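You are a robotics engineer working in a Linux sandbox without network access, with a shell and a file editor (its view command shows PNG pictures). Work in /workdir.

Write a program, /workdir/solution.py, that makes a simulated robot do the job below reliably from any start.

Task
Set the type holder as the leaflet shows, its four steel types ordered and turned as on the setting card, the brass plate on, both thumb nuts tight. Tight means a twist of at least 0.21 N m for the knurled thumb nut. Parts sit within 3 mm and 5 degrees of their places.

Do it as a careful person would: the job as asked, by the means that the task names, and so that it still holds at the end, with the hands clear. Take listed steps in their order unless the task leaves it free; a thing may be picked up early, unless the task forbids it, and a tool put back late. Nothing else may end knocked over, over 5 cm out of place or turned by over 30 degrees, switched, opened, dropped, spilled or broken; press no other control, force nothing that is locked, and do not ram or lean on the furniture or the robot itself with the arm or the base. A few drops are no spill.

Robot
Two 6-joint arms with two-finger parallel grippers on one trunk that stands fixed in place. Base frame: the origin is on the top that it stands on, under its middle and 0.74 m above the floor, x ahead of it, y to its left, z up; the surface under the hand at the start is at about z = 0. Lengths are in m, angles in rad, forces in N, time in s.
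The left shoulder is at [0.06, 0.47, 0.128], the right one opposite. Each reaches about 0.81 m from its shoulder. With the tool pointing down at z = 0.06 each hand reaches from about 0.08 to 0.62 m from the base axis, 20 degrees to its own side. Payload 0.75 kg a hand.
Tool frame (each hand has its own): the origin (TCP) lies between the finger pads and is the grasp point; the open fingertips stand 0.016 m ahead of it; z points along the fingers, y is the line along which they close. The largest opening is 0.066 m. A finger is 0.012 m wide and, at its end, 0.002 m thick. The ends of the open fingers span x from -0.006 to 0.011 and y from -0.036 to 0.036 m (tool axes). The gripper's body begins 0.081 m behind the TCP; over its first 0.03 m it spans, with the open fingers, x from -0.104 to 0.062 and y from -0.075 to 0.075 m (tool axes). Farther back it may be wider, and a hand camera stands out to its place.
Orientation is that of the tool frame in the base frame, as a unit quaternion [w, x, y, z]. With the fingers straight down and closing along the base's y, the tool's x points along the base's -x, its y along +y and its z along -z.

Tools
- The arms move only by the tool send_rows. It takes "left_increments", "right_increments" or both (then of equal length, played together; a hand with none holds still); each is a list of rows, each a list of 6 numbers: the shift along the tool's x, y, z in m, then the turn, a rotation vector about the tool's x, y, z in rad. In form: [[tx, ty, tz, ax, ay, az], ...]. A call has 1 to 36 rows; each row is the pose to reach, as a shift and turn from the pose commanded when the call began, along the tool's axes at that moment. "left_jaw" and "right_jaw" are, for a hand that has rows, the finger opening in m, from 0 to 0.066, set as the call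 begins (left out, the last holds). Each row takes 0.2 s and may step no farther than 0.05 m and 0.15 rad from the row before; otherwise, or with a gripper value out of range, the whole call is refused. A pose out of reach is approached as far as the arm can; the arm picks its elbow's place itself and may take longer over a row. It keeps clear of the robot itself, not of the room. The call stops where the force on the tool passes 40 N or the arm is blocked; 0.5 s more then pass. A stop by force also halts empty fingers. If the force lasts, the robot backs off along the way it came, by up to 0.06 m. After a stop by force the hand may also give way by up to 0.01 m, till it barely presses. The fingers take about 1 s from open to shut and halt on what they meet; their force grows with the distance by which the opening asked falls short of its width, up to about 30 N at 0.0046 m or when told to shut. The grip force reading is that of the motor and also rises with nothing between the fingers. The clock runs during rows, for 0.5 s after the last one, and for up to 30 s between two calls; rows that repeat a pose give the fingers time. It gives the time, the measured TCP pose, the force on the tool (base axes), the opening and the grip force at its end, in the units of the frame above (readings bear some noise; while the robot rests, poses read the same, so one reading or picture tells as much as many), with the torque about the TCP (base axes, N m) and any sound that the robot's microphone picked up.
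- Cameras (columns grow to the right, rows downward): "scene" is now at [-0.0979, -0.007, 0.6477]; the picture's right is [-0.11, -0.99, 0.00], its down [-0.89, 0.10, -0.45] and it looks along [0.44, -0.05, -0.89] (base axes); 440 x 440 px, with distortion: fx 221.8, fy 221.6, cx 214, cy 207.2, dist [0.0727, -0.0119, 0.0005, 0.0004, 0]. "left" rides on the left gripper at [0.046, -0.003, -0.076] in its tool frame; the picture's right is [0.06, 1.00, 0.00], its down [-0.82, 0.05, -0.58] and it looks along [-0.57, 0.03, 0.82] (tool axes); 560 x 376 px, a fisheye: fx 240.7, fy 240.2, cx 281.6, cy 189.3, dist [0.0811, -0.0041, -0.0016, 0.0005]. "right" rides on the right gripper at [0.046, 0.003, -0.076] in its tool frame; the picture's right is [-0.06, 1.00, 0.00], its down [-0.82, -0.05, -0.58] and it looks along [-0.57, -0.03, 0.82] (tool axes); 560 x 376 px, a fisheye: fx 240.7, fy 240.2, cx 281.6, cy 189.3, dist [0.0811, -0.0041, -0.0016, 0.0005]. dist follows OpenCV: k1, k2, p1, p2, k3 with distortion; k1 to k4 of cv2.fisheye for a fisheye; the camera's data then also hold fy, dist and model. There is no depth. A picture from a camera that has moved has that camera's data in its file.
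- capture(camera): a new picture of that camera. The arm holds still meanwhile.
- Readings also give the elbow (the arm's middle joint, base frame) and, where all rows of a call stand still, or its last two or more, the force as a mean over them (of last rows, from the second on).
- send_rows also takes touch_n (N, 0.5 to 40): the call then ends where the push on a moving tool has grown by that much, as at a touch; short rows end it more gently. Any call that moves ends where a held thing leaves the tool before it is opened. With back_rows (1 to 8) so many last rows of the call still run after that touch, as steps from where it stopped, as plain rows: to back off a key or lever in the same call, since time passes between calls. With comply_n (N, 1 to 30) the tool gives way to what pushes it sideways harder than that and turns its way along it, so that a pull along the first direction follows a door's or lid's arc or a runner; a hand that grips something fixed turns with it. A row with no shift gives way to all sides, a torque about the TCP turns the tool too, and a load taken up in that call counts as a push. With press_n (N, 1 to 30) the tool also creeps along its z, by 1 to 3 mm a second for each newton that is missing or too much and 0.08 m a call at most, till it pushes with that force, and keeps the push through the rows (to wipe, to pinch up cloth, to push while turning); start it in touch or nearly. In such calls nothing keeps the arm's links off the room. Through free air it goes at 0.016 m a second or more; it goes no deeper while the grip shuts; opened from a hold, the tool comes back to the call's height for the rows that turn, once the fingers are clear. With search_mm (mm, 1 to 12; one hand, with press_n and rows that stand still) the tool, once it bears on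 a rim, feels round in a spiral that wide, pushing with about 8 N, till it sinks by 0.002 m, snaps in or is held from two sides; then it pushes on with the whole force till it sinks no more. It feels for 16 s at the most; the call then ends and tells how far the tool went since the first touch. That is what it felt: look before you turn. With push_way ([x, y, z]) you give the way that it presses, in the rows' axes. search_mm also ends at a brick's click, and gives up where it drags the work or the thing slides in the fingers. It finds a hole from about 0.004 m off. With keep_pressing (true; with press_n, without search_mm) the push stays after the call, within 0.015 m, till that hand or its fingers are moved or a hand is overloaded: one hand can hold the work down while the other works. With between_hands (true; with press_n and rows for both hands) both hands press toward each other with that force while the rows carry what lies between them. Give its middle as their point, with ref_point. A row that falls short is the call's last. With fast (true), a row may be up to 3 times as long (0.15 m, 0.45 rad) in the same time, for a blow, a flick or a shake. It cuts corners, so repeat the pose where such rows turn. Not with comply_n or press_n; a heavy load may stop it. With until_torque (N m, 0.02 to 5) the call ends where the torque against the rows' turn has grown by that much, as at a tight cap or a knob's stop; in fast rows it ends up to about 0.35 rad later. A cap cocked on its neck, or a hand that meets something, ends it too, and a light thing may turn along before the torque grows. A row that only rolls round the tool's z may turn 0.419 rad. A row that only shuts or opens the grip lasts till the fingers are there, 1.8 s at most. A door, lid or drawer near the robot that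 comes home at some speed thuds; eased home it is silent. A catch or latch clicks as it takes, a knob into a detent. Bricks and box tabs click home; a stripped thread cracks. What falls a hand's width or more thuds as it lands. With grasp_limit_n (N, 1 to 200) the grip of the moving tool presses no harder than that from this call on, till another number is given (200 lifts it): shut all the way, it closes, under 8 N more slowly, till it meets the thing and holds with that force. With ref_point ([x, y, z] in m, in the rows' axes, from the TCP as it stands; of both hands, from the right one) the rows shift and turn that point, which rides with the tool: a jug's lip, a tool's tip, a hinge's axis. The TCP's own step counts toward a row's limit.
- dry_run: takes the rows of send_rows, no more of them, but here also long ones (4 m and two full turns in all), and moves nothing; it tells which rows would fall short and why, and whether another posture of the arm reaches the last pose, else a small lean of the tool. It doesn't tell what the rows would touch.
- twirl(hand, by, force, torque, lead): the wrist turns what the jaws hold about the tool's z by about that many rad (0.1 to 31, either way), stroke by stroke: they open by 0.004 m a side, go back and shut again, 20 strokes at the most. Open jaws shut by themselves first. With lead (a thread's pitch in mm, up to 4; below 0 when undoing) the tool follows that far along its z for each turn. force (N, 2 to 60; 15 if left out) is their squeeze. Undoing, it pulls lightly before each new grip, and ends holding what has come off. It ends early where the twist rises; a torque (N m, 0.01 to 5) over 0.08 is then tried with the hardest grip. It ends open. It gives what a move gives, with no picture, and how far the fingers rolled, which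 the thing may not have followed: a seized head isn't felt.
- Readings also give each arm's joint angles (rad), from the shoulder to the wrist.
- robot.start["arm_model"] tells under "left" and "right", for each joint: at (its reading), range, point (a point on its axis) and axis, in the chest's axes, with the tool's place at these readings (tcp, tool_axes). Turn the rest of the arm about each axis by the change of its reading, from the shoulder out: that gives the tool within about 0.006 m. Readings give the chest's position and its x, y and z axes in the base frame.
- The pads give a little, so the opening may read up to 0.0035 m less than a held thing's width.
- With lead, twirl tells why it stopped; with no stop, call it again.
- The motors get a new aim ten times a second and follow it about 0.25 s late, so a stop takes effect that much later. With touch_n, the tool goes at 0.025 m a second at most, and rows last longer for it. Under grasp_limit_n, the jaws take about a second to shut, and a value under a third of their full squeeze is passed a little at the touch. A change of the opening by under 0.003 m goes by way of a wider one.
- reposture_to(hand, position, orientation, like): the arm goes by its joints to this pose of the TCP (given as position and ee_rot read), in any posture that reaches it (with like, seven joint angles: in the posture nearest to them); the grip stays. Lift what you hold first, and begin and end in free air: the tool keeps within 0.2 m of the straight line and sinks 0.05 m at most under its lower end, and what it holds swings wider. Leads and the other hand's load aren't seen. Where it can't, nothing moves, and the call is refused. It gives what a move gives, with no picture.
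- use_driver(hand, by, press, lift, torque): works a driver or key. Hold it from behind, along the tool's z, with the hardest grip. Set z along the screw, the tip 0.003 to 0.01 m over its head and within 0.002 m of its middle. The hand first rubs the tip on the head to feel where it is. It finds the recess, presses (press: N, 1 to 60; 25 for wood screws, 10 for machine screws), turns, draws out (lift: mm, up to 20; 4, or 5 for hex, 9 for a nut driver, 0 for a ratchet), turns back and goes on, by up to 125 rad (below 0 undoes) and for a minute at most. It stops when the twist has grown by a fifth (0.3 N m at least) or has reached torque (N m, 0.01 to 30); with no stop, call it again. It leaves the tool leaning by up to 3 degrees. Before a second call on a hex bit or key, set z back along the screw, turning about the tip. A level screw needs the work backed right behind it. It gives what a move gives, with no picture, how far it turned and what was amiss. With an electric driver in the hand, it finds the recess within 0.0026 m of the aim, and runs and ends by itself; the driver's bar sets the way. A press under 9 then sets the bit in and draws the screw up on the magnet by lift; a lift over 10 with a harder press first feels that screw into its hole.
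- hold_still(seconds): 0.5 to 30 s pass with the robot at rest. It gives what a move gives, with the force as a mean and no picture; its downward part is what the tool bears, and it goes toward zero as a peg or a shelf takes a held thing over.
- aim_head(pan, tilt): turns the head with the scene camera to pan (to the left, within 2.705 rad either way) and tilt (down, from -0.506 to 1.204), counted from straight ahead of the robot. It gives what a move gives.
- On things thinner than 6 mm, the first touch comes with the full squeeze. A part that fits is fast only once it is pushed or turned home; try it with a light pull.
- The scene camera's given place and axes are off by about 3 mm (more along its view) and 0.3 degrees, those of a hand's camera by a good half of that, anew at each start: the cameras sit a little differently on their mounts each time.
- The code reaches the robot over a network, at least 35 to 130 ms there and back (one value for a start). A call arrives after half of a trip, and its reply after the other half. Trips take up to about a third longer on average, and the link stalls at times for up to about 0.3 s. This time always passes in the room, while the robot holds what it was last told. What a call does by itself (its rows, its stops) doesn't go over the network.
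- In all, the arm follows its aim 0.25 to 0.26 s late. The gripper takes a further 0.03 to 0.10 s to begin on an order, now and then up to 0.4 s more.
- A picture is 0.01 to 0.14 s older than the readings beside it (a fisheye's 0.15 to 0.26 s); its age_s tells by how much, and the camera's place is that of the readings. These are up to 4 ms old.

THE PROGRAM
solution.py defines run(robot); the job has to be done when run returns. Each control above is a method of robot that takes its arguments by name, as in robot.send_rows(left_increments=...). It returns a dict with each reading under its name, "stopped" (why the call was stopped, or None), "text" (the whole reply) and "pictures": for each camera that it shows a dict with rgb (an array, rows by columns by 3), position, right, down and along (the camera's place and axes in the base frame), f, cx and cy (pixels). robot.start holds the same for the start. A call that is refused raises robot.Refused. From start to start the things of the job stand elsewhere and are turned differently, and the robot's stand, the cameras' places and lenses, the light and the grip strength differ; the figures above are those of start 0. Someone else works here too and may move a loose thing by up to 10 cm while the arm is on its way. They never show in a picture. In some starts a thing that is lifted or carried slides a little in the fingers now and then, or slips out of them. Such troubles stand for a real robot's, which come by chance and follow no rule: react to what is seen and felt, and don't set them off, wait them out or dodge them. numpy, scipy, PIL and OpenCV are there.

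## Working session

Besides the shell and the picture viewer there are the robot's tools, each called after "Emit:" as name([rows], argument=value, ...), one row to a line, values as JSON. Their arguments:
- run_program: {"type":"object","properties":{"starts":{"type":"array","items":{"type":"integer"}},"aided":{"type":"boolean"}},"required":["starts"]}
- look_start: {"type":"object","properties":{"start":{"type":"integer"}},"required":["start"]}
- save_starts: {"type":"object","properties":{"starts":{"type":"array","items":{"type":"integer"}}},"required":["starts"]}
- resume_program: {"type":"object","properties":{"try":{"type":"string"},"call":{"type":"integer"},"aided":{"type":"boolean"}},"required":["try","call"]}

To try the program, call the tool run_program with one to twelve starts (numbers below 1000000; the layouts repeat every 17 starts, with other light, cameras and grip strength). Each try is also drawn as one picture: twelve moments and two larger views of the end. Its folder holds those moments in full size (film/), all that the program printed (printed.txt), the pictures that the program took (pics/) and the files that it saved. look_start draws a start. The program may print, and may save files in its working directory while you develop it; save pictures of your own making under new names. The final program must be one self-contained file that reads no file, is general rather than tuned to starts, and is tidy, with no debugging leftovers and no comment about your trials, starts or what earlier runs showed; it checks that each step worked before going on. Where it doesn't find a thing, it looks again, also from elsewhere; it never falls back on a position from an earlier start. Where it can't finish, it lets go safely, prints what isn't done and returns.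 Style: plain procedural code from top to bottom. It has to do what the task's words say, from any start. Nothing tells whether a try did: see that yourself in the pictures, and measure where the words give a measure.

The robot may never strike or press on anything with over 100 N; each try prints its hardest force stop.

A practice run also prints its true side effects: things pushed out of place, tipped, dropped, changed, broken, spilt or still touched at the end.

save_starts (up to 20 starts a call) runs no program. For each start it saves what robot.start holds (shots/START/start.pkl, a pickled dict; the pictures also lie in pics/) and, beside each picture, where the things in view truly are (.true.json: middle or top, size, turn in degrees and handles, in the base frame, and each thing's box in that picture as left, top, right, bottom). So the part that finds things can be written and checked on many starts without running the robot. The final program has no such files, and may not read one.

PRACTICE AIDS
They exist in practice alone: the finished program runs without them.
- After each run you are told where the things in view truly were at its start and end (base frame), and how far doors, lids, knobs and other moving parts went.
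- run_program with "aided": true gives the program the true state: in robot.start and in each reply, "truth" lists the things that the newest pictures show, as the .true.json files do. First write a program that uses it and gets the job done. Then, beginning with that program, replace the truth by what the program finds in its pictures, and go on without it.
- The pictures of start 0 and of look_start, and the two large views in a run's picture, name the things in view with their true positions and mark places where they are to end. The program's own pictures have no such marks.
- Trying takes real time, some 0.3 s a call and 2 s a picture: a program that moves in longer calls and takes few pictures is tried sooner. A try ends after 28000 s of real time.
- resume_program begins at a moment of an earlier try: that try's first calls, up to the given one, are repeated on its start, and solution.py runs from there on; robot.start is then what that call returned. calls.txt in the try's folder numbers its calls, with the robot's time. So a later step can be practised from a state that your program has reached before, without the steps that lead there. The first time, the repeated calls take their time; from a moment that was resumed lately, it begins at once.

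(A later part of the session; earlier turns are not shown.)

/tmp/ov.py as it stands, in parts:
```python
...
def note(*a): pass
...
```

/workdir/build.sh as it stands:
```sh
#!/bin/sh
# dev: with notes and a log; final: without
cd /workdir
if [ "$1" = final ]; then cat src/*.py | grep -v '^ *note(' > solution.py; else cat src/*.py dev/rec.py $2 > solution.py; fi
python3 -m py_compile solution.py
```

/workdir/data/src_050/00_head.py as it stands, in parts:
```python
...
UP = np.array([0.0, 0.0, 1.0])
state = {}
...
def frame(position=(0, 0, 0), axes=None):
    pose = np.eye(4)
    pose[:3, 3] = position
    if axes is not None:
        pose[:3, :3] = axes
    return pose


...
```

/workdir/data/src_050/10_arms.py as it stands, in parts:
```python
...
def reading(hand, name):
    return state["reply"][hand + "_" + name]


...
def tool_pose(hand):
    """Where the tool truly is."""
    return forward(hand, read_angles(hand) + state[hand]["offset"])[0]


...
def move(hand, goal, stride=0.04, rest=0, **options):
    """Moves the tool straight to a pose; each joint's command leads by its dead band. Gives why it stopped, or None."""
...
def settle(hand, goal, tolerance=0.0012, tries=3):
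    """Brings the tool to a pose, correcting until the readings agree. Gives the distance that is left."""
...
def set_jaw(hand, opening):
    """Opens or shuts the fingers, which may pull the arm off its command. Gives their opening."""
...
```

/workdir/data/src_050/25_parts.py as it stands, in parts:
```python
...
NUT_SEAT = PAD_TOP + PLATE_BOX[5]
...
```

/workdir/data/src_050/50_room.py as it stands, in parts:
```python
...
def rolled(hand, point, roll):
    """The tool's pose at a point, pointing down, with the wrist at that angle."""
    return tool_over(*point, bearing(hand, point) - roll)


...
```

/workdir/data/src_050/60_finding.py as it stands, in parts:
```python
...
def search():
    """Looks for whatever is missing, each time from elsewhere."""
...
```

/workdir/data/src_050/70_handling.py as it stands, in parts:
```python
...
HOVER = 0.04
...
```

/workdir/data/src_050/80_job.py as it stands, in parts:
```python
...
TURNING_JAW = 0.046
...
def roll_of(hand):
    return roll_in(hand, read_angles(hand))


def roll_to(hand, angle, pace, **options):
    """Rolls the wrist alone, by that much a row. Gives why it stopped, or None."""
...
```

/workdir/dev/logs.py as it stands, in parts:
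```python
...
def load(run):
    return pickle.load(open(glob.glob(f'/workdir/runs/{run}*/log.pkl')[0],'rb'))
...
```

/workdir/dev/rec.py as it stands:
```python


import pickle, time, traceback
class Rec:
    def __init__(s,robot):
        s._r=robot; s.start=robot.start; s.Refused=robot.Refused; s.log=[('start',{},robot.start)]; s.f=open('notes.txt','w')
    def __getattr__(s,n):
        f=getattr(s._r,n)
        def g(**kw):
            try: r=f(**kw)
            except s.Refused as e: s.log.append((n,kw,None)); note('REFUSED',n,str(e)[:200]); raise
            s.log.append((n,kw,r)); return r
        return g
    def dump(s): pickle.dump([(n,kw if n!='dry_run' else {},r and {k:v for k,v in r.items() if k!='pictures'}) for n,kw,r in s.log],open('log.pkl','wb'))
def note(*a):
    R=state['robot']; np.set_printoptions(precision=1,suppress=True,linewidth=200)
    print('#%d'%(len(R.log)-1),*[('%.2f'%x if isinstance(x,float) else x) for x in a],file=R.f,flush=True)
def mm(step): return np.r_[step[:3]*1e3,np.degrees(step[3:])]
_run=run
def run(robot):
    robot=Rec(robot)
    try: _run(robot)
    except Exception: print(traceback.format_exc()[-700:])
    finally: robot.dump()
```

View /workdir/runs/050_start151/film.png

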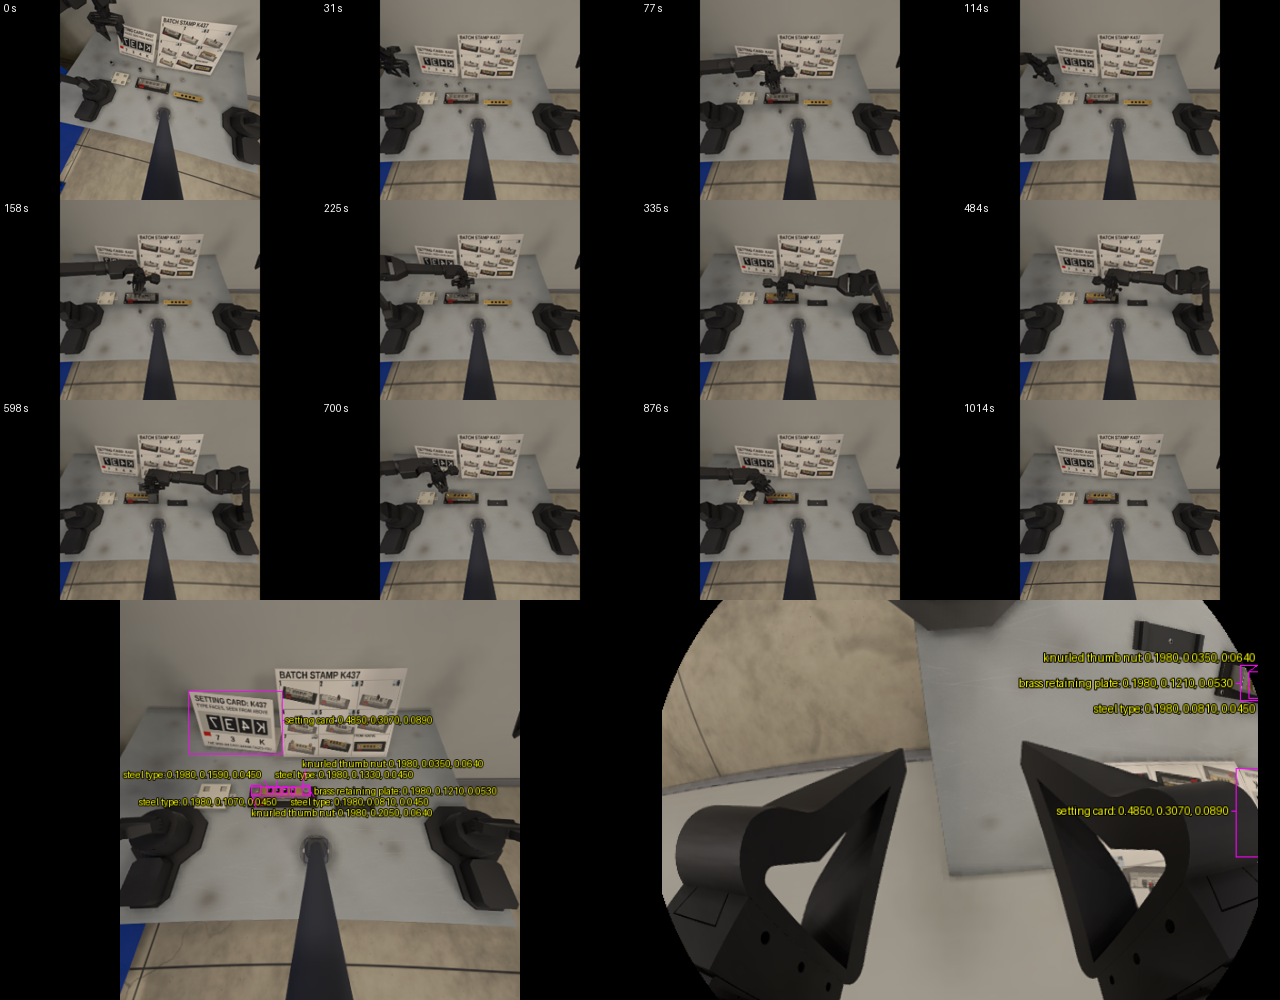

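```bash
cd /workdir; cat dev/x_force.py | head -40; tail -5 runs/050_start156/calls.txt; grep -h "tightened" runs/03[1-6]_*/notes.txt | cut -c1-90 | awk '{$1="";print}' | sort -t[ -k2 | head -30; ls runs/050_start156 runs/050_start156/film
```

```text
_fit_in = fit_in
def fit_in(hand, seat, depth):
    """Practice only: lets each part fall once over a fixture."""
    thing = state[hand]["held"]
    if "rng" not in state:
        state.update(rng=np.random.default_rng(int(1e6 * abs(state["robot"].start["left_position"][0]))), dropped=set())
    rng, key = state["rng"], (thing["name"], thing.get("stud"))
    if key not in state["dropped"] and (thing["name"] in ("plate", "nut") or rng.random() < 0.6):
        state["dropped"].add(key)
        for _ in range(8):
            if thing["name"] == "plate":
                s = rng.uniform(0.15, 0.8)
                at = s * seat[:3, 3] + (1 - s) * state["rest"][:3, 3] + (rng.uniform(-0.015, 0.015), 0, 0)
            else:
                name = rng.choice(["holder", "tray" if hand == "left" else "rest" if thing["name"] == "nut" else "holder"])
                half = dict(holder=(0.02, 0.09), tray=(0.04, 0.045), rest=(0.015, 0.05))[name]
                at = apply(state[name], (*(rng.uniform(-1, 1, 2) * half), 0))
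            goal = tool_for(hand, frame(at, seat[:3, :3]))
            goal[2, 3] = 0.14
            route = free_route(hand, goal)
            if route:
                follow(hand, route)
                set_jaw(hand, 0.05)
                state[hand]["held"] = None
                note("FORCED drop", thing["name"], name if thing["name"] != "plate" else s, at * 1e3)
                raise Trouble("forced drop")
    _fit_in(hand, seat, depth)

def tighten(nut):
    pass
675 1035.4 s send_rows
676 1035.5 s capture
677 1035.8 s dry_run
678 1036.9 s send_rows
679 1040.9 s send_rows
 tightened True 38.15 [20. 29.7]
 tightened True 38.91 [22. 20. 21.7 25.7]
 tightened True 38.87 [22.3 22.7 32. ]
 tightened True 38.57 [22.5 29.2]
 tightened True 38.10 [23. 36.]
 tightened True 38.00 [23.7 32.7]
 tightened True 38.70 [24.8 16.8 21.2]
 tightened True 38.43 [28. 22.3]
 tightened True 38.24 [28. 36.3]
 tightened True 38.18 [28.7 32.3]
 tightened True 38.16 [29.7 29. ]
 tightened True 38.32 [29.7 29. ]
 tightened True 38.09 [31.3 28.3]
 tightened True 38.34 [32.2 29.8]
 tightened True 38.56 [32.5 32.5]
 tightened True 38.35 [32.7 34. ]
 tightened True 38.16 [32.8 32.8]
 tightened True 38.10 [32.8 35.5]
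 tightened True 38.20 [33. 33.]
 tightened True 38.01 [33.5 23.2]
 tightened True 37.95 [33.7 35.3]
 tightened True 38.45 [34.7 35.3]
 tightened True 38.20 [35.3 30.7]
 tightened True 39.27 [38.7 21.3]
runs/050_start156:
calls.txt
film
film.png
pics
printed.txt
solution.py

runs/050_start156/film:
00_0s.png
01_32s.png
02_67s.png
03_99s.png
04_160s.png
05_229s.png
06_326s.png
07_476s.png
08_657s.png
09_780s.png
10_921s.png
11_1041s.png
```

```bash
cd /workdir && cat > /tmp/t4.py <<'EOF'
import glob,pickle,re,numpy as np
rows=[]
for d in sorted(glob.glob('/workdir/runs/0[23][0-9]_*')):
    try: N=open(d+'/notes.txt').read().split('\n'); L=pickle.load(open(d+'/log.pkl','rb'))
    except Exception: continue
    if int(d.split('/')[-1][:3])<27: continue
    hand=None; series=[]; cur=[]; fr=[]
    for l in N:
        w=l.split()
        if len(w)<2: continue
        if w[1]=='rolls': hand=w[2]; series=[]; cur=[]; fr=[]
        if w[1]=='twist': c=int(w[0][1:]); cur.append((float(w[3]),L[c][2][hand+'_grasp_force'],L[c][2][hand+'_grip_width'],L[c][2][hand+'_ft_torque'][2],c))
        elif cur: series.append(cur); cur=[]
        if w[1]=='stroke' and l.strip().endswith('None'): fr.append(float(w[3]))
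        if w[1]=='tightened' and series:
            s=[x for x in series if max(t[0] for t in x)>0.13]
            if not s: continue
            best=max(max(np.convolve([0,0]+[t[0] for t in x],np.ones(3)/3,'valid')) for x in s)
            rows.append((best,d.split('/')[-1],hand,s[-1][-1][1],s[-1][-1][2]*1e3,np.median(fr) if fr else -1,' / '.join(' '.join('%d'%(100*t[0]) for t in x) for x in s)))
rows.sort()
for r in rows[:22]+rows[-6:]: print('%.2f %s %s F%.1f w%.1f fr%.2f  %s'%r)
print(len(rows), np.corrcoef([r[0] for r in rows],[r[3] for r in rows])[0,1])
EOF
python3 /tmp/t4.py | cut -c1-260
```

```text
0.25 036_start130 right F23.9 w26.1 fr0.11  8 11 11 12 13 18 19 23 26 27 21 21 20 18 24 15 12 / 14 14 13 20 17 -4 11 26 11 11 / 8 18 21 21 17 24 21 18 1 15 12 11
0.26 036_start128 right F26.9 w26.7 fr0.11  14 12 19 20 18 19 22 18 0 18 22 26 7 / 14 13 14 19 15 23 -3 20 27 13 -2 / 13 11 20 20 21 24 18 8 13 33 14 8 / 17 17 28 21 28 23 22 21 0
0.28 036_start136 right F32.8 w26.0 fr0.13  6 15 14 15 12 16 21 25 25 22 31 27 26 27 31 21 7 / 11 19 23 23 19 25 6 -1
0.30 036_start126 left F33.4 w26.4 fr0.06  11 12 16 13 17 18 18 14 17 19 18 9 24 27 7 / 21 27 30 32 27 10
0.30 036_start130 left F24.1 w26.8 fr0.11  15 18 15 18 19 19 24 23 21 21 17 10 / 26 19 19 18 19 17 13 10 8 7 7 0 10 12 23 30 30 28 23 28
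0.30 036_start134 right F26.7 w27.2 fr0.10  14 20 19 19 18 19 17 13 15 8 4 -3 0 16 16 23 33 26 30 31 / 12 10 10 8 -1 10 12 22 27 33 26 28 25 24 18 19
0.30 036_start126 right F33.4 w26.5 fr0.10  9 13 14 20 16 22 19 24 27 28 34 25 27 25 22 0 / 25 32 30 24 25 21 18
0.31 036_start132 right F32.9 w26.8 fr0.10  16 17 22 25 32 31 31 31 28 22 19 / 30 36 19 25 20 17
0.32 036_start136 right F32.9 w26.2 fr0.12  12 15 21 17 23 25 19 22 17 16 -8 / 18 13 23 25 20 21 19 8 / 12 22 27 27 35 34
0.32 036_start127 left F33.2 w26.8 fr0.12  9 9 16 14 12 24 21 26 26 28 30 32 35 / 16 18 28 39 22 27 24 28 22 12
0.32 036_start129 right F33.2 w26.6 fr0.10  17 20 19 25 28 17 30 30 26 28 21 18 / 13 26 27 36 30 31
0.33 036_start125 left F32.6 w26.3 fr0.08  12 15 20 18 20 23 25 28 32 32 33 / 6 0 7 12 12 20 28 30 35 33
0.33 036_start133 left F29.2 w26.6 fr0.10  11 12 13 15 19 21 19 21 18 21 25 24 22 25 20 -3 / 25 19 15 14 12 9 14 -6 12 22 24 26 31 33 34
0.33 036_start134 left F26.6 w26.4 fr0.11  12 18 19 21 18 24 28 27 32 35 30 / 24 20 21 17 18 14 18 8 5 2 -11 14 18 26 33 39
0.33 036_start131 left F33.3 w26.3 fr0.09  19 14 15 19 19 24 26 31 33 35 / 18 27 25 19 19 2
0.33 036_start132 left F32.8 w26.2 fr0.11  16 26 28 30 30 31 35 33 / 17 30 30 39
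0.34 036_start135 right F32.8 w26.6 fr0.14  7 10 16 23 15 20 25 24 32 35 31 / 12 25 27 36 39
0.35 036_start125 right F33.1 w26.3 fr0.09  28 28 33 34 37 / 3 16 14 11 6 -6 17 18 30 36 40
0.35 036_start129 left F33.2 w26.5 fr0.10  11 11 10 4 -10 2 11 14 10 19 10 19 21 28 23 28 26 37 38 / 19 21 12 13 6 12 3 9 21 28 35 42
0.35 036_start135 left F33.4 w26.1 fr0.10  18 19 22 22 25 35 33 38 / 34 24 34 11
0.36 036_start131 right F33.3 w26.2 fr0.11  17 13 15 7 13 12 11 20 15 23 27 28 30 32 32 33 / 28 40 39
0.36 036_start133 right F29.1 w26.7 fr0.10  14 17 18 21 30 / 15 14 14 13 11 5 2 10 18 27 31 31 34 43
0.35 036_start129 left F33.2 w26.5 fr0.10  11 11 10 4 -10 2 11 14 10 19 10 19 21 28 23 28 26 37 38 / 19 21 12 13 6 12 3 9 21 28 35 42
0.35 036_start135 left F33.4 w26.1 fr0.10  18 19 22 22 25 35 33 38 / 34 24 34 11
0.36 036_start131 right F33.3 w26.2 fr0.11  17 13 15 7 13 12 11 20 15 23 27 28 30 32 32 33 / 28 40 39
0.36 036_start133 right F29.1 w26.7 fr0.10  14 17 18 21 30 / 15 14 14 13 11 5 2 10 18 27 31 31 34 43
0.36 036_start127 right F32.6 w26.2 fr0.08  22 26 26 30 28 26 12 / 20 25 35 34 40
0.39 036_start128 right F27.6 w25.8 fr0.12  20 38 35 43 / 17 19 17 28 5 24 12
24 0.3812154304081892
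```

```bash
cd /workdir && python3 -c "
import json,glob
f=sorted(glob.glob('shots/3/pics/*scene.true.json')+glob.glob('shots/3/*scene*.true.json'))[0]
t=json.load(open(f)); t=t if isinstance(t,list) else t.get('things',t)
for x in t:
    if 'nut' in json.dumps(x): print(x)
"; cat dev/x_plates.py | tail -25 | cut -c1-200; grep -n "twirl" -r dev/*.py | cut -c1-160 | head; grep -l twirl runs/*/calls.txt | head; grep "twist\|stroke\|rolls\|centre" runs/036_start130/notes.txt | sed -n 1,75p | cut -c1-150
```

```text
{'name': 'knurled thumb nut', 'centre': [0.37, 0.128, 0.008], 'size': [0.028, 0.028, 0.015], 'yaw': -130.0, 'tilt': 0, 'foot_top_z': [0.0, 0.015], 'box': [200, 173, 206, 179]}
{'name': 'knurled thumb nut', 'centre': [0.085, -0.233, 0.008], 'size': [0.028, 0.028, 0.015], 'yaw': 109.0, 'tilt': 0, 'foot_top_z': [0.0, 0.015], 'box': [286, 249, 295, 257]}
                txt = "DROP s %.2f z %.0f " % (s, 1e3 * goal[2, 3]) + ("rel %d %d %d yaw %s tilt %s" % (*(1e3 * (np.array(t[0]["centre"]) - state["holder"][:3, 3])), t[0]["yaw"], t[0].get("tilt")) if 
                print(txt); note(txt)
                state["drops"].append(dict(truth=t, view={k: v[k] for k in ('rgb','mask','camera','model','dist','f','fy','cx','cy')}))
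                pickle.dump({k: v for k, v in state.items() if k not in ("robot", "reply")}, open("drop.pkl", "wb"))
                state["tried"] = []
                raise Trouble("forced drop")
    _fit_in(hand, seat, depth)

def screw_on(stud):
    pass

def persist(step, *arguments):
    state["tried"] = []
    bad = 0
    while bad < 4:
        try:
            for hand in HANDS:
                free_hand(hand)
            step(*arguments)
            return True
        except Trouble as trouble:
            bad = 0 if "forced" in str(trouble) else bad + 1
            note("TROUBLE", trouble)
            if bad: print("T: %s." % str(trouble)[:60])
    return False
runs/012_start2/calls.txt
#320 rolls right -2.70 2.70
#327 stroke 2.68 0.12 [-1.9  0.5 -1.4] [0.3, -1.0, 1.2] None
#327 centre [-1.7  1.3 -2.9]
#334 stroke 2.68 0.12 [-1.5  0.7 -1.2] [0.6, 0.2, 3.4] None
#334 centre [-0.9 -0.1 -1.8]
#341 stroke 2.69 0.09 [-2.2  0.1 -1.6] [-0.7, 0.3, -1.2] None
#341 centre [-0.3  0.3 -1.8]
#349 stroke 2.69 0.10 [-0.3 -0.  -0.3] [1.5, 5.1, -0.4] None
#349 centre [ 0.4 -1.8 -1.2]
#356 stroke 2.68 0.11 [ 0.3 -0.1 -1.3] [1.0, 0.7, 1.8] None
#356 centre [ 0.3 -1.5 -2.7]
#363 stroke 2.69 0.10 [ 0.1  0.3 -1.2] [0.1, 1.3, 1.7] None
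#363 centre [-0.  -0.3 -3.2]
#370 stroke 2.68 0.11 [ 0.8  1.  -0.9] [0.5, 0.6, 3.9] None
#370 centre [-0.1 -0.1 -2.2]
#378 stroke -1.89 -0.24 [-1.8 -0.3  0.2] [0.2, 3.1, 1.2] stopped in row 11 (right hand): the torque grew by the amount asked; t
#379 twist -1.876 0.08 26.30 [150.4 -18.   80. ] []
#380 twist -1.846 0.11 26.30 [150.4 -17.9  79.9] []
#381 twist -1.806 0.11 26.30 [150.3 -17.9  79.9] []
#382 twist -1.774 0.12 26.30 [150.3 -17.9  80. ] []
#383 twist -1.735 0.13 26.30 [150.2 -17.8  80. ] []
#384 twist -1.708 0.18 26.30 [150.2 -17.7  79.9] []
#385 twist -1.667 0.19 26.60 [150.1 -17.7  80. ] []
#386 twist -1.635 0.23 26.60 [150.  -17.6  80. ] []
#387 twist -1.601 0.26 26.60 [149.9 -17.5  80. ] []
#388 twist -1.569 0.27 26.60 [149.9 -17.5  80. ] []
#389 twist -1.532 0.21 26.60 [149.8 -17.2  79.9] []
#390 twist -1.495 0.21 26.70 [149.4 -17.   79.9] []
#391 twist -1.449 0.20 26.80 [149.1 -16.9  80. ] []
#392 twist -1.424 0.18 26.80 [149.  -16.8  80. ] []
#393 twist -1.387 0.24 26.90 [148.9 -16.6  80.1] []
#394 twist -1.350 0.15 27.30 [148.8 -16.5  80.1] []
#395 twist -1.313 0.12 27.30 [148.8 -16.4  80.1] []
#403 stroke -2.62 -0.26 [ 0.8  0.9 -0.2] [-0.1, 3.5, 1.4] stopped in row 3 (right hand): the torque grew by the amount asked; th
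#404 twist -2.621 0.14 26.20 [153.7 -15.5  79.1] []
#405 twist -2.578 0.14 26.20 [153.5 -15.8  79.1] []
#406 twist -2.549 0.13 26.20 [153.8 -15.5  79.1] []
#407 twist -2.516 0.20 26.20 [153.8 -15.6  79.1] []
#408 twist -2.472 0.17 26.30 [154.1 -15.5  79.1] []
#409 twist -2.432 -0.04 26.20 [154.9 -15.2  79.2] []
#410 twist -2.407 0.11 25.90 [155.3 -15.1  79.2] []
#411 twist -2.375 0.26 25.90 [155.4 -15.1  79.1] []
#412 twist -2.329 0.11 25.90 [155.8 -15.1  79.1] []
#413 twist -2.298 0.11 25.70 [156.3 -15.3  79.3] []
#420 stroke -2.59 -0.25 [1.  1.1 0.1] [0.5, 2.0, -0.1] stopped in row 3 (right hand): the torque grew by the amount asked; th
#421 twist -2.589 0.08 26.40 [153.  -16.3  79. ] []
#422 twist -2.559 0.18 26.40 [152.8 -16.5  79. ] []
#423 twist -2.530 0.21 26.50 [153.  -16.3  79. ] []
#424 twist -2.491 0.21 26.50 [152.8 -16.5  79. ] []
#425 twist -2.456 0.17 26.60 [153.2 -16.3  79. ] []
#426 twist -2.415 0.24 26.70 [153.4 -16.3  79.1] []
#427 twist -2.387 0.21 26.90 [153.6 -16.2  79.1] []
#428 twist -2.344 0.18 26.90 [153.7 -16.3  79.2] []
#429 twist -2.303 0.01 26.80 [154.4 -16.2  79.2] []
#430 twist -2.275 0.15 26.30 [154.8 -16.1  79.2] []
#431 twist -2.235 0.12 26.20 [155.2 -15.9  79.1] []
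#432 twist -2.201 0.11 26.10 [155.6 -15.9  79.1] []
#563 rolls left -2.70 2.70
#571 stroke 2.71 0.11 [ 0.3 -0.2 -0.3] [-0.8, -4.9, -0.2] None
#571 centre [ 0.2 -0.2  1.2]
#578 stroke 2.69 0.10 [-0.   0.1 -1.5] [-0.7, 1.4, 3.9] None
#578 centre [-0.2  0.3 -2.2]
#586 stroke 2.70 0.06 [ 1.1  0.5 -0. ] [-0.1, -1.5, -3.0] None
#586 centre [ 0.6 -0.3  2.3]
#594 stroke 2.69 0.11 [-1.  -0.2 -0.5] [0.4, -3.3, -1.8] None
#594 centre [-1.2  1.1  1.2]
#602 stroke 2.69 0.11 [ 0.3 -0.6 -0.2] [1.4, -7.7, -0.1] None
#602 centre [ 0.4 -0.7  1.8]
#610 stroke 2.69 0.12 [ 1.6  0.4 -1.1] [-1.6, 4.4, 0.8] None
#610 centre [ 1.2 -1.3 -1.1]
#618 stroke 2.70 0.04 [ 0.1 -0.  -0.9] [0.4, -4.0, 0.0] None
#618 centre [-0.7  0.8  2.1]
#625 stroke -1.87 -0.23 [ 0.6  0.9 -0.1] [0.4, -1.0, 2.9] stopped in row 12 (left hand): the torque grew by the amount asked; th
#626 twist -1.847 0.15 26.50 [155.  156.3  80.9] []
#627 twist -1.815 0.18 26.50 [155.  156.3  80.9] []
```

```bash
cd /workdir && cat > dev/x_twist.py <<'EOF'

def true_yaw(nut, reply=None):
    t = [x for x in (reply or state["reply"]).get("truth", []) if "nut" in x["name"] and np.linalg.norm(np.array(x["centre"][:2]) - nut["pose"][:2, 3]) < 0.02]
    return (t[0]["yaw"], t[0]["centre"][2]) if t else None

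def seen_yaw(hand, nut):
    return true_yaw(nut, state["robot"].capture(camera=hand))

_send = send
def send(hand, rows, jaw=None, **options):
    r = _send(hand, rows, jaw, **options)
    if state.get("watch"):
        note("   w", "%.3f" % roll_of(hand), reading(hand, "ft_torque")[2], reading(hand, "grip_width") * 1e3, reading(hand, "grasp_force"), true_yaw(state["watch"]), r and r[:90], [l for l in state["reply"]["text"].split("\n") if "heard" in l])
    return r

_twist_home = twist_home
def twist_home(hand, end, friction):
    nut = state["done"][-1]
    note("YAW before", seen_yaw(hand, nut))
    state["watch"] = nut
    b = _twist_home(hand, end, friction)
    state["watch"] = None
    note("YAW after", seen_yaw(hand, nut), "borne", b, "friction", friction)
    return b

def trial(hand, nut, centre, first, kind, value, dz=0.0):
    roll_to(hand, first, 0.3)
    settle(hand, rolled(hand, centre + 0.015 * UP, first), 0.004, 1)
    settle(hand, rolled(hand, centre + dz * UP, first), 0.0015, 2)
    w = set_jaw(hand, 0.0)
    start = tool_pose(hand)
    state["watch"] = nut
    if kind == "roll":
        roll_to(hand, first + 1.25, value)
    elif kind == "fast":
        send(hand, [(0, 0, 0, 0, 0, value * (i + 1)) for i in range(2)] + [(0, 0, 0, 0, 0, 2 * value)], fast=True)
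    elif kind == "twirl":
        state["reply"] = state["robot"].twirl(hand=hand, by=1.5, force=60, torque=value)
        note(state["reply"]["text"][:400].replace("\n", " | "), state["reply"]["stopped"])
    state["watch"] = None
    state[hand]["lead"] = np.zeros(6)
    drift = (tool_pose(hand)[:3, 3] - start[:3, 3]) * 1e3
    set_jaw(hand, TURNING_JAW)
    move(hand, frame(centre + 0.012 * UP, tool_pose(hand)[:3, :3]), stride=0.01)
    note("TRIAL", kind, value, "dz", dz * 1e3, "z", start[2, 3] * 1e3, "w", w * 1e3, "drift", drift, "YAW", seen_yaw(hand, nut))

_tighten = tighten
def tighten(nut):
    _tighten(nut)
    pickle.dump({k: v for k, v in state.items() if k not in ("robot", "reply")}, open("state%d.pkl" % len(state["done"]), "wb"))
    hand = state["tried"][-1][0]
    centre = np.r_[nut["pose"][:2, 3], NUT_SEAT + 0.023]
    note("TRIAL start YAW", seen_yaw(hand, nut), hand)
    r = roll_of(hand)
    first = r - 0.8 if r > -1.5 else r
    first = min(first, 1.2)
    order = [("roll", 0.08, 0), ("roll", 0.08, 0), ("roll", 0.2, 0), ("roll", 0.41, 0), ("roll", 0.41, 0), ("roll", 0.08, -0.004), ("roll", 0.41, -0.004), ("twirl", 0.5, 0)]
    if len(state["done"]) == 7:
        order = [("roll", 0.08, 0), ("roll", 0.08, -0.004), ("roll", 0.08, -0.004), ("roll", 0.08, 0.004), ("twirl", 0.5, 0), ("roll", 0.41, 0), ("roll", 0.41, -0.004), ("fast", 0.44, 0)]
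    for kind, value, dz in order:
        try:
            trial(hand, nut, centre, first, kind, value, dz)
        except (Trouble, state["robot"].Refused) as t:
            note("TRIAL failed", kind, t)
    move(hand, frame(centre + HOVER * UP, tool_pose(hand)[:3, :3]), stride=0.01, rest=2)
EOF
./build.sh dev dev/x_twist.py
```

```text
(no output)
```

Emit:
run_program(starts=[156,151,130,152], aided=true)

```text
start 156: the program ran to its end; ended at 1240 s after 819 calls; force stops 0; side effects: none; picture: runs/051_start156/film.png
truly, at the start (base frame, m): steel type middle [0.34, 0.423, 0.021], turned -147.0 degrees; steel type middle [0.127, 0.008, 0.021], turned -97.0 degrees; steel type middle [0.345, 0.313, 0.021], turned 132.0 degrees; steel type middle [0.299, 0.225, 0.021], turned -5.0 degrees; brass retaining plate middle [0.163, -0.19, 0.017], turned -90.0 degrees; knurled thumb nut middle [0.37, 0.128, 0.008], turned -130.0 degrees; knurled thumb nut middle [0.085, -0.233, 0.008], turned 109.0 degrees; type holder leaflet middle [0.46, -0.129, 0.133], turned -86.0 degrees; setting card middle [0.491, 0.354, 0.089], turned -109.0 degrees
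truly, at the end (base frame, m): steel type middle [0.198, 0.031, 0.045], turned -90.0 degrees; steel type middle [0.198, 0.057, 0.045], turned -90.0 degrees; steel type middle [0.198, 0.083, 0.045], turned -90.0 degrees; steel type middle [0.198, 0.109, 0.045], turned -90.0 degrees; brass retaining plate middle [0.199, 0.071, 0.053], turned -90.0 degrees; knurled thumb nut middle [0.198, -0.015, 0.064], turned -170.0 degrees; knurled thumb nut middle [0.198, 0.155, 0.064], turned 41.0 degrees; setting card middle [0.491, 0.354, 0.089], turned -109.0 degrees
The nut is tight: it bore 0.24 N m.
The nut is tight: it bore 0.24 N m.
Done.

start 151: the program ran to its end; ended at 1498 s after 1185 calls; force stops 0; side effects: none; picture: runs/051_start151/film.png
truly, at the start (base frame, m): steel type middle [0.31, 0.477, 0.021], turned -45.0 degrees; steel type middle [0.305, 0.246, 0.021], turned -110.0 degrees; steel type middle [0.095, 0.122, 0.021], turned -29.0 degrees; steel type middle [0.266, 0.099, 0.021], turned -173.0 degrees; brass retaining plate middle [0.163, -0.14, 0.017], turned -90.0 degrees; knurled thumb nut middle [0.326, 0.148, 0.008], turned 82.0 degrees; knurled thumb nut middle [0.296, -0.089, 0.008], turned 109.0 degrees; setting card middle [0.485, 0.307, 0.089], turned -97.0 degrees; type holder leaflet middle [0.474, -0.077, 0.133], turned -90.0 degrees
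truly, at the end (base frame, m): steel type middle [0.198, 0.081, 0.045], turned -90.0 degrees; steel type middle [0.198, 0.107, 0.045], turned -90.0 degrees; steel type middle [0.198, 0.133, 0.045], turned -90.0 degrees; steel type middle [0.198, 0.159, 0.045], turned -90.0 degrees; brass retaining plate middle [0.198, 0.12, 0.053], turned -90.0 degrees; knurled thumb nut middle [0.198, 0.035, 0.064], turned -40.0 degrees; knurled thumb nut middle [0.198, 0.205, 0.064], turned 142.0 degrees; setting card middle [0.485, 0.307, 0.089], turned -97.0 degrees
Trouble: the 4 has slipped out of the fingers.
Trouble: the left arm was stopped on its way (stopped in row 3 (left hand): the held thing left the tool; the commanded pose is now the measured one).
Trouble: the right arm was stopped on its way (stopped in row 1 (right hand): the held thing left the tool; the commanded pose is now the measured one).
Trouble: the right arm was stopped on its way (stopped in row 1 (right hand): the held thing left the tool; the commanded pose is now the measured one).
Trouble: the nut lies upside down.
The nut is tight: it bore 0.27 N m.
Trouble: the tipped has slipped out of the fingers.
Trouble: the nut lies upside down.
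The nut is tight: it bore 0.28 N m.
Done.

start 130: the program ran to its end; ended at 1117 s after 785 calls; force stops 0; side effects: none; picture: runs/051_start130/film.png
truly, at the start (base frame, m): steel type middle [0.269, 0.332, 0.021], turned 80.0 degrees; steel type middle [0.247, 0.055, 0.021], turned 89.0 degrees; steel type middle [0.001, 0.27, 0.021], turned 180.0 degrees; steel type middle [0.069, 0.189, 0.021], turned -15.0 degrees; brass retaining plate middle [0.113, -0.19, 0.017], turned -90.0 degrees; knurled thumb nut middle [0.178, -0.236, 0.008], turned 150.0 degrees; knurled thumb nut middle [0.279, -0.254, 0.008], turned -56.0 degrees; type holder leaflet middle [0.46, -0.128, 0.133], turned -83.0 degrees; setting card middle [0.4, 0.274, 0.089], turned -82.0 degrees
truly, at the end (base frame, m): steel type middle [0.148, 0.031, 0.045], turned -90.0 degrees; steel type middle [0.148, 0.057, 0.045], turned -90.0 degrees; steel type middle [0.148, 0.083, 0.045], turned -90.0 degrees; steel type middle [0.148, 0.109, 0.045], turned -90.0 degrees; brass retaining plate middle [0.149, 0.07, 0.053], turned -90.0 degrees; knurled thumb nut middle [0.148, -0.015, 0.064], turned 146.0 degrees; knurled thumb nut middle [0.148, 0.155, 0.064], turned -63.0 degrees; setting card middle [0.4, 0.274, 0.089], turned -82.0 degrees
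The nut is tight: it bore 0.30 N m.
Trouble: turning the nut was stopped (stopped in row 10 (left hand): the held thing left the tool; the commanded pose is now the measured one).
The nut is tight: it bore 0.25 N m.
Done.

start 152: the program ran to its end; ended at 998 s after 672 calls; force stops 1, the hardest at 54 N; side effects: none; picture: runs/051_start152/film.png
truly, at the start (base frame, m): steel type middle [0.318, 0.118, 0.021], turned -121.0 degrees; steel type middle [0.299, 0.013, 0.021], turned -134.0 degrees; steel type middle [0.347, 0.048, 0.021], turned 73.0 degrees; steel type middle [0.362, 0.155, 0.021], turned -84.0 degrees; brass retaining plate middle [0.163, -0.24, 0.017], turned -90.0 degrees; knurled thumb nut middle [0.282, -0.132, 0.008], turned -13.0 degrees; knurled thumb nut middle [0.051, -0.164, 0.008], turned 169.0 degrees; type holder leaflet middle [0.471, -0.275, 0.133], turned -97.0 degrees; setting card middle [0.52, 0.197, 0.089], turned -75.0 degrees
truly, at the end (base frame, m): steel type middle [0.198, -0.019, 0.045], turned -90.0 degrees; steel type middle [0.198, 0.007, 0.045], turned -90.0 degrees; steel type middle [0.198, 0.033, 0.045], turned -90.0 degrees; steel type middle [0.198, 0.059, 0.045], turned -90.0 degrees; brass retaining plate middle [0.199, 0.021, 0.053], turned -90.0 degrees; knurled thumb nut middle [0.198, -0.065, 0.064], turned -44.0 degrees; knurled thumb nut middle [0.198, 0.105, 0.064], turned 4.0 degrees; type holder leaflet middle [0.471, -0.275, 0.133], turned -97.0 degrees
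The nut is tight: it bore 0.35 N m.
The nut is tight: it bore 0.33 N m.
Done.
```

```bash
cd /workdir; for d in runs/051_*; do echo == $d; grep "YAW\|TRIAL\|tightened\|TROUBLE\|rolls" $d/notes.txt | cut -c1-150; done
```

```text
== runs/051_start130
#306 rolls right -2.70 2.70
#370 YAW before (174.0, 0.064)
#386 YAW after (158.0, 0.064) borne 0.27 friction 0.10
#395 YAW before (158.0, 0.064)
#404 YAW after (155.0, 0.064) borne 0.30 friction 0.10
#407 tightened True 38.61 [27.  29.7]
#409 TRIAL start YAW (155.0, 0.064) right
#417 TRIAL roll 0.08 dz 0.00 z 77.03 w 27.00 drift [ 9.  -6.1 -0.4] YAW (150.0, 0.064)
#426 TRIAL roll 0.08 dz 0.00 z 79.56 w 26.30 drift [15.4 -7.4 -0. ] YAW (146.0, 0.064)
#433 TRIAL roll 0.20 dz 0.00 z 78.01 w 26.40 drift [12.3 -8.8  1.2] YAW (145.0, 0.064)
#441 TRIAL roll 0.41 dz 0.00 z 78.80 w 26.60 drift [ 0.3  1.  -0.2] YAW (145.0, 0.064)
#450 TRIAL roll 0.41 dz 0.00 z 77.00 w 26.50 drift [ 17.4 -10.3  -2.2] YAW (145.0, 0.064)
#459 TRIAL roll 0.08 dz -4.00 z 74.08 w 26.50 drift [18.  -9.8 -0.2] YAW (145.0, 0.064)
#467 TRIAL roll 0.41 dz -4.00 z 74.23 w 26.40 drift [-6.1  5.8  0. ] YAW (145.0, 0.064)
#476 TRIAL twirl 0.50 dz 0.00 z 79.91 w 26.50 drift [ -1.1 -20.9  -4.9] YAW (146.0, 0.064)
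#569 rolls left -2.70 2.70
#633 YAW before (-33.0, 0.064)
#650 YAW after (-45.0, 0.064) borne 0.22 friction 0.09
#658 YAW before (-48.0, 0.064)
#667 YAW after (-50.0, 0.064) borne 0.25 friction 0.09
#675 YAW before (-50.0, 0.064)
#682 YAW after (-51.0, 0.064) borne 0.05 friction 0.09
#683 TROUBLE turning the nut was stopped (stopped in row 10 (left hand): the held thing left the tool; the commanded pose is now the measured one)
#691 rolls left -2.70 2.70
#699 YAW before (-53.0, 0.064)
#708 YAW after (-54.0, 0.064) borne 0.23 friction 0.10
#711 tightened True 38.89 [21.7 25.3 23.3]
#713 TRIAL start YAW (-54.0, 0.064) left
#722 TRIAL roll 0.08 dz 0.00 z 77.19 w 27.10 drift [-11.2   0.   -0.1] YAW (-58.0, 0.064)
#731 TRIAL roll 0.08 dz -4.00 z 74.88 w 27.10 drift [ 1.1 -1.4  0.4] YAW (-58.0, 0.064)
#739 TRIAL roll 0.08 dz -4.00 z 76.86 w 27.20 drift [-10.2   2.1   0.2] YAW (-61.0, 0.064)
#747 TRIAL roll 0.08 dz 4.00 z 81.32 w 27.20 drift [-10.6   0.7  -0.2] YAW (-61.0, 0.064)
#756 TRIAL twirl 0.50 dz 0.00 z 81.51 w 27.00 drift [ 1.1 -0.9  0.6] YAW (-62.0, 0.064)
#764 TRIAL roll 0.41 dz 0.00 z 80.21 w 26.70 drift [ 4.5 -1.5  0.6] YAW (-62.0, 0.064)
#772 TRIAL roll 0.41 dz -4.00 z 75.47 w 27.20 drift [-10.5   0.6  -0.4] YAW (-63.0, 0.064)
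#781 TRIAL fast 0.44 dz 0.00 z 80.87 w 26.90 drift [ 1.6  0.1 -0.2] YAW (-63.0, 0.064)
== runs/051_start151
#108 TROUBLE the 4 has slipped out of the fingers
#325 TROUBLE the left arm was stopped on its way (stopped in row 3 (left hand): the held thing left the tool; the commanded pose is now the measured o
#358 TROUBLE the right arm was stopped on its way (stopped in row 1 (right hand): the held thing left the tool; the commanded pose is now the measured
#438 TROUBLE the right arm was stopped on its way (stopped in row 1 (right hand): the held thing left the tool; the commanded pose is now the measured
#468 TROUBLE the nut lies upside down
#518 rolls left -2.70 2.70
#580 YAW before (-21.0, 0.064)
#590 YAW after (-25.0, 0.064) borne 0.19 friction 0.10
#597 YAW before (-25.0, 0.064)
#608 YAW after (-30.0, 0.064) borne 0.25 friction 0.10
#616 YAW before (-30.0, 0.064)
#626 YAW after (-32.0, 0.064) borne 0.27 friction 0.10
#629 tightened True 39.24 [18.7 24.7 27. ]
#631 TRIAL start YAW (-32.0, 0.064) left
#640 TRIAL roll 0.08 dz 0.00 z 79.04 w 27.20 drift [-11.5   4.   -0. ] YAW (-32.0, 0.064)
#648 TRIAL roll 0.08 dz 0.00 z 78.97 w 27.00 drift [-11.9   3.2  -0.7] YAW (-33.0, 0.064)
#657 TRIAL roll 0.20 dz 0.00 z 77.53 w 27.10 drift [0.2 0.9 0.9] YAW (-33.0, 0.064)
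#665 TRIAL roll 0.41 dz 0.00 z 77.78 w 26.80 drift [-10.2   4.3  -0.4] YAW (-35.0, 0.064)
#674 TRIAL roll 0.41 dz 0.00 z 77.90 w 27.00 drift [-9.2  3.1  0. ] YAW (-40.0, 0.064)
#683 TRIAL roll 0.08 dz -4.00 z 73.88 w 27.00 drift [-11.4   2.8  -0.6] YAW (-40.0, 0.064)
#692 TRIAL roll 0.41 dz -4.00 z 73.68 w 27.10 drift [-3.6  0.3  0.3] YAW (-40.0, 0.064)
#700 TRIAL twirl 0.50 dz 0.00 z 78.45 w 27.10 drift [-8.1  4.7 -0.4] YAW (-41.0, 0.064)
#772 TROUBLE the tipped has slipped out of the fingers
#805 TROUBLE the nut lies upside down
#1014 rolls left -2.70 2.70
#1078 YAW before (162.0, 0.064)
#1091 YAW after (154.0, 0.064) borne 0.28 friction 0.11
#1099 YAW before (153.0, 0.064)
#1107 YAW after (152.0, 0.064) borne 0.23 friction 0.11
#1110 tightened True 38.75 [28.2 23.5]
#1112 TRIAL start YAW (152.0, 0.064) left
#1120 TRIAL roll 0.08 dz 0.00 z 78.51 w 26.90 drift [-12.5   3.6  -0.9] YAW (151.0, 0.064)
#1129 TRIAL roll 0.08 dz -4.00 z 75.56 w 26.90 drift [-12.    3.8  -0. ] YAW (151.0, 0.064)
#1138 TRIAL roll 0.08 dz -4.00 z 76.49 w 26.70 drift [-11.9   2.5  -0.1] YAW (150.0, 0.064)
#1146 TRIAL roll 0.08 dz 4.00 z 80.86 w 27.20 drift [-13.9   4.3  -0.6] YAW (150.0, 0.064)
#1155 TRIAL twirl 0.50 dz 0.00 z 80.27 w 26.90 drift [-6.3  7.8 -0. ] YAW (150.0, 0.064)
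#1164 TRIAL roll 0.41 dz 0.00 z 80.54 w 27.30 drift [-11.2   2.8  -0.4] YAW (146.0, 0.064)
#1173 TRIAL roll 0.41 dz -4.00 z 77.33 w 27.10 drift [-9.8  1.7 -0.3] YAW (142.0, 0.064)
#1181 TRIAL fast 0.44 dz 0.00 z 82.27 w 27.30 drift [-10.8  -0.5  -1.3] YAW (142.0, 0.064)
== runs/051_start152
#296 rolls right -2.70 2.70
#355 YAW before (8.0, 0.064)
#371 YAW after (-6.0, 0.064) borne 0.29 friction 0.11
#379 YAW before (-6.0, 0.064)
#385 YAW after (-10.0, 0.064) borne 0.35 friction 0.11
#388 tightened True 38.29 [28.8 35.2]
#390 TRIAL start YAW (-10.0, 0.064) right
#398 TRIAL roll 0.08 dz 0.00 z 78.35 w 26.10 drift [ 9.6 -9.3  0. ] YAW (-25.0, 0.064)
#407 TRIAL roll 0.08 dz 0.00 z 79.71 w 26.40 drift [ 12.5 -11.5   1.3] YAW (-27.0, 0.064)
#416 TRIAL roll 0.20 dz 0.00 z 79.77 w 26.70 drift [ 9.  -9.8  0.2] YAW (-29.0, 0.064)
#424 TRIAL roll 0.41 dz 0.00 z 79.06 w 26.80 drift [  9.1 -10.    0.3] YAW (-30.0, 0.064)
#433 TRIAL roll 0.41 dz 0.00 z 77.70 w 26.70 drift [16.2 -9.6 -0.1] YAW (-30.0, 0.064)
#440 TRIAL roll 0.08 dz -4.00 z 74.23 w 26.70 drift [ 13.3 -14.8   0. ] YAW (-45.0, 0.064)
#448 TRIAL roll 0.41 dz -4.00 z 74.49 w 26.20 drift [ 13.4 -14.7  -0.3] YAW (-45.0, 0.064)
#455 TRIAL twirl 0.50 dz 0.00 z 86.29 w 26.70 drift [ 0.3 -0.3 -0.2] YAW (-45.0, 0.064)
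#517 rolls left -2.70 2.70
#573 YAW before (31.0, 0.064)
#585 YAW after (15.0, 0.064) borne 0.33 friction 0.11
#592 YAW before (14.0, 0.064)
#596 YAW after (13.0, 0.064) borne 0.33 friction 0.11
#599 tightened True 38.07 [33.3 32.7]
#601 TRIAL start YAW (13.0, 0.064) left
#609 TRIAL roll 0.08 dz 0.00 z 78.56 w 26.90 drift [ 5.4 -0.1 -0.6] YAW (12.0, 0.064)
#618 TRIAL roll 0.08 dz -4.00 z 74.34 w 26.70 drift [ 3.6 -1.4  0.3] YAW (12.0, 0.064)
#625 TRIAL roll 0.08 dz -4.00 z 73.70 w 26.80 drift [8.5 0.7 0.1] YAW (5.0, 0.064)
#634 TRIAL roll 0.08 dz 4.00 z 84.50 w 26.50 drift [-9.3 -2.7  0.5] YAW (4.0, 0.064)
#643 TRIAL twirl 0.50 dz 0.00 z 77.04 w 26.30 drift [-0.3 -2.1 -1.2] YAW (4.0, 0.064)
#651 TRIAL roll 0.41 dz 0.00 z 77.94 w 26.60 drift [ 3.6 -0.5  0. ] YAW (4.0, 0.064)
#660 TRIAL roll 0.41 dz -4.00 z 72.51 w 35.20 drift [24.5 11.8 -1.4] YAW (4.0, 0.064)
#668 TRIAL fast 0.44 dz 0.00 z 79.65 w 26.60 drift [5.  1.  0.1] YAW (4.0, 0.064)
== runs/051_start156
#314 rolls left -2.70 2.70
#376 YAW before (-148.0, 0.064)
#388 YAW after (-153.0, 0.064) borne 0.21 friction 0.08
#396 YAW before (-153.0, 0.064)
#406 YAW after (-156.0, 0.064) borne 0.23 friction 0.08
#414 YAW before (-156.0, 0.064)
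#425 YAW after (-160.0, 0.064) borne 0.24 friction 0.08
#428 tightened True 38.50 [21.3 23.  24.3]
#430 TRIAL start YAW (-160.0, 0.064) left
#439 TRIAL roll 0.08 dz 0.00 z 76.68 w 27.10 drift [-11.1   4.   -0.5] YAW (-160.0, 0.064)
#448 TRIAL roll 0.08 dz 0.00 z 84.69 w 0.20 drift [ 1.2  1.2 -1. ] YAW (-158.0, 0.064)
#457 TRIAL roll 0.20 dz 0.00 z 76.28 w 27.20 drift [-12.5   2.6  -0.1] YAW (-159.0, 0.064)
#465 TRIAL roll 0.41 dz 0.00 z 78.86 w 27.30 drift [-11.1   3.9   0. ] YAW (-161.0, 0.064)
#474 TRIAL roll 0.41 dz 0.00 z 76.97 w 27.10 drift [-10.6   2.4  -0.2] YAW (-166.0, 0.064)
#483 TRIAL roll 0.08 dz -4.00 z 73.80 w 26.80 drift [-10.9   3.5   0.3] YAW (-166.0, 0.064)
#492 TRIAL roll 0.41 dz -4.00 z 73.79 w 26.70 drift [-7.2  1.5 -0.4] YAW (-170.0, 0.064)
#500 TRIAL twirl 0.50 dz 0.00 z 76.78 w 26.40 drift [-22.4   1.8  -5.9] YAW (-170.0, 0.064)
#599 rolls left -2.70 2.70
#660 YAW before (64.0, 0.064)
#673 YAW after (53.0, 0.064) borne 0.23 friction 0.10
#680 YAW before (53.0, 0.064)
#699 YAW after (51.0, 0.064) borne 0.20 friction 0.10
#707 YAW before (50.0, 0.064)
#716 YAW after (48.0, 0.064) borne 0.23 friction 0.10
#724 YAW before (48.0, 0.064)
#745 YAW after (46.0, 0.064) borne 0.24 friction 0.10
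#748 tightened True 38.73 [23. 20. 23. 24.]
#750 TRIAL start YAW (46.0, 0.064) left
#758 TRIAL roll 0.08 dz 0.00 z 78.59 w 27.30 drift [ 1.1 -2.8 -0.7] YAW (46.0, 0.064)
#766 TRIAL roll 0.08 dz -4.00 z 74.75 w 27.20 drift [14.4 -9.3  0.3] YAW (45.0, 0.064)
#774 TRIAL roll 0.08 dz -4.00 z 74.86 w 27.20 drift [ 1.  -0.8 -0.4] YAW (43.0, 0.064)
#782 TRIAL roll 0.08 dz 4.00 z 80.88 w 27.30 drift [-10.2   4.7  -0.6] YAW (43.0, 0.064)
#791 TRIAL twirl 0.50 dz 0.00 z 80.36 w 27.00 drift [ 2.4 -1.1  0.7] YAW (42.0, 0.064)
#798 TRIAL roll 0.41 dz 0.00 z 76.64 w 27.20 drift [-8.   3.  -1.3] YAW (41.0, 0.064)
#806 TRIAL roll 0.41 dz -4.00 z 75.06 w 26.80 drift [ 0.3 -2.2 -0.6] YAW (41.0, 0.064)
#815 TRIAL fast 0.44 dz 0.00 z 81.16 w 27.30 drift [ 0.4 -1.4  0. ] YAW (41.0, 0.064)
```

```bash
cd /workdir; cat > /tmp/t5.py <<'EOF'
import glob,re
for d in sorted(glob.glob('/workdir/runs/051_*')):
    print('==',d); out=''
    for l in open(d+'/notes.txt'):
        w=l.split()
        if w[1]=='w':
            y=re.search(r'\((-?[\d.]+),',l); out+=' %s:%d'%(y.group(1)[:-2] if y else '?',round(100*float(w[3])))
        elif w[1]=='YAW' and w[2]=='after': print(out,'| fr',w[-1]); out=''
        elif w[1]=='TRIAL': out=''
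        elif w[1]=='rolls': print('-',w[2])
EOF
python3 /tmp/t5.py; grep -h "heard" runs/051_*/notes.txt | head -5
```

```text
== /workdir/runs/051_start130
- right
 174:24 171:22 170:18 168:27 167:27 166:27 164:32 162:31 161:38 160:34 159:39 158:35 158:32 158:31 158:31 | fr 0.10
 158:23 158:38 157:42 156:39 156:35 155:39 155:35 155:28 | fr 0.10
- left
 -34:12 -35:21 -36:20 -37:21 -38:24 -39:23 -40:25 -41:28 -43:33 -44:29 -45:30 -45:29 -45:27 -45:11 -45:16 -45:13 | fr 0.09
 -49:23 -49:34 -49:35 -50:34 -50:31 -50:29 -50:30 -50:10 | fr 0.09
 -51:24 -51:4 -51:7 -51:12 -51:13 -51:15 | fr 0.09
- left
 -53:29 -53:34 -53:32 -54:34 -54:33 -54:33 -54:27 -54:17 | fr 0.10
== /workdir/runs/051_start151
- left
 -22:29 -24:28 -24:29 -25:29 -25:28 -25:11 -25:15 -25:15 -25:20 | fr 0.10
 -26:24 -26:31 -27:33 -28:36 -29:33 -29:35 -29:32 -30:31 -30:29 -30:14 | fr 0.10
 -30:28 -30:35 -31:38 -31:38 -32:29 -32:33 -32:34 -32:28 -32:10 | fr 0.10
- left
 162:23 161:30 159:30 158:33 157:33 156:38 155:44 154:34 154:31 154:32 154:33 154:25 | fr 0.11
 153:30 153:29 153:35 153:37 152:30 152:28 152:15 | fr 0.11
== /workdir/runs/051_start152
- right
 8:24 6:16 5:23 4:29 2:30 1:34 0:37 -1:28 -2:33 -3:37 -4:39 -5:41 -6:38 -6:35 -6:21 | fr 0.11
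 -6:26 -6:36 -7:45 -9:46 -10:46 | fr 0.11
- left
 30:24 28:30 27:30 25:29 24:30 22:33 21:37 19:41 18:45 16:41 15:47 | fr 0.11
 14:48 13:42 13:41 | fr 0.11
== /workdir/runs/051_start156
- left
 -149:19 -149:24 -150:25 -151:25 -152:25 -152:29 -152:31 -153:28 -153:28 -153:10 -153:14 | fr 0.08
 -153:25 -154:25 -154:31 -154:29 -154:30 -155:32 -155:31 -155:26 -156:17 | fr 0.08
 -156:25 -156:25 -156:31 -157:31 -159:34 -159:32 -159:30 -160:32 -160:30 -160:28 | fr 0.08
- left
 63:23 61:24 60:23 59:22 58:27 57:27 57:22 56:26 55:32 54:33 54:34 53:14 | fr 0.10
 53:25 53:24 53:23 53:18 53:18 53:22 53:11 53:14 53:15 52:21 52:22 52:24 52:24 52:29 51:30 51:31 51:28 51:6 | fr 0.10
 50:30 50:32 50:30 49:34 49:33 49:32 49:25 48:16 | fr 0.10
 48:28 48:22 48:22 48:26 48:22 48:18 48:19 48:16 48:9 48:17 48:27 48:32 47:35 47:35 47:24 47:30 46:24 46:28 46:24 46:21 | fr 0.10
```

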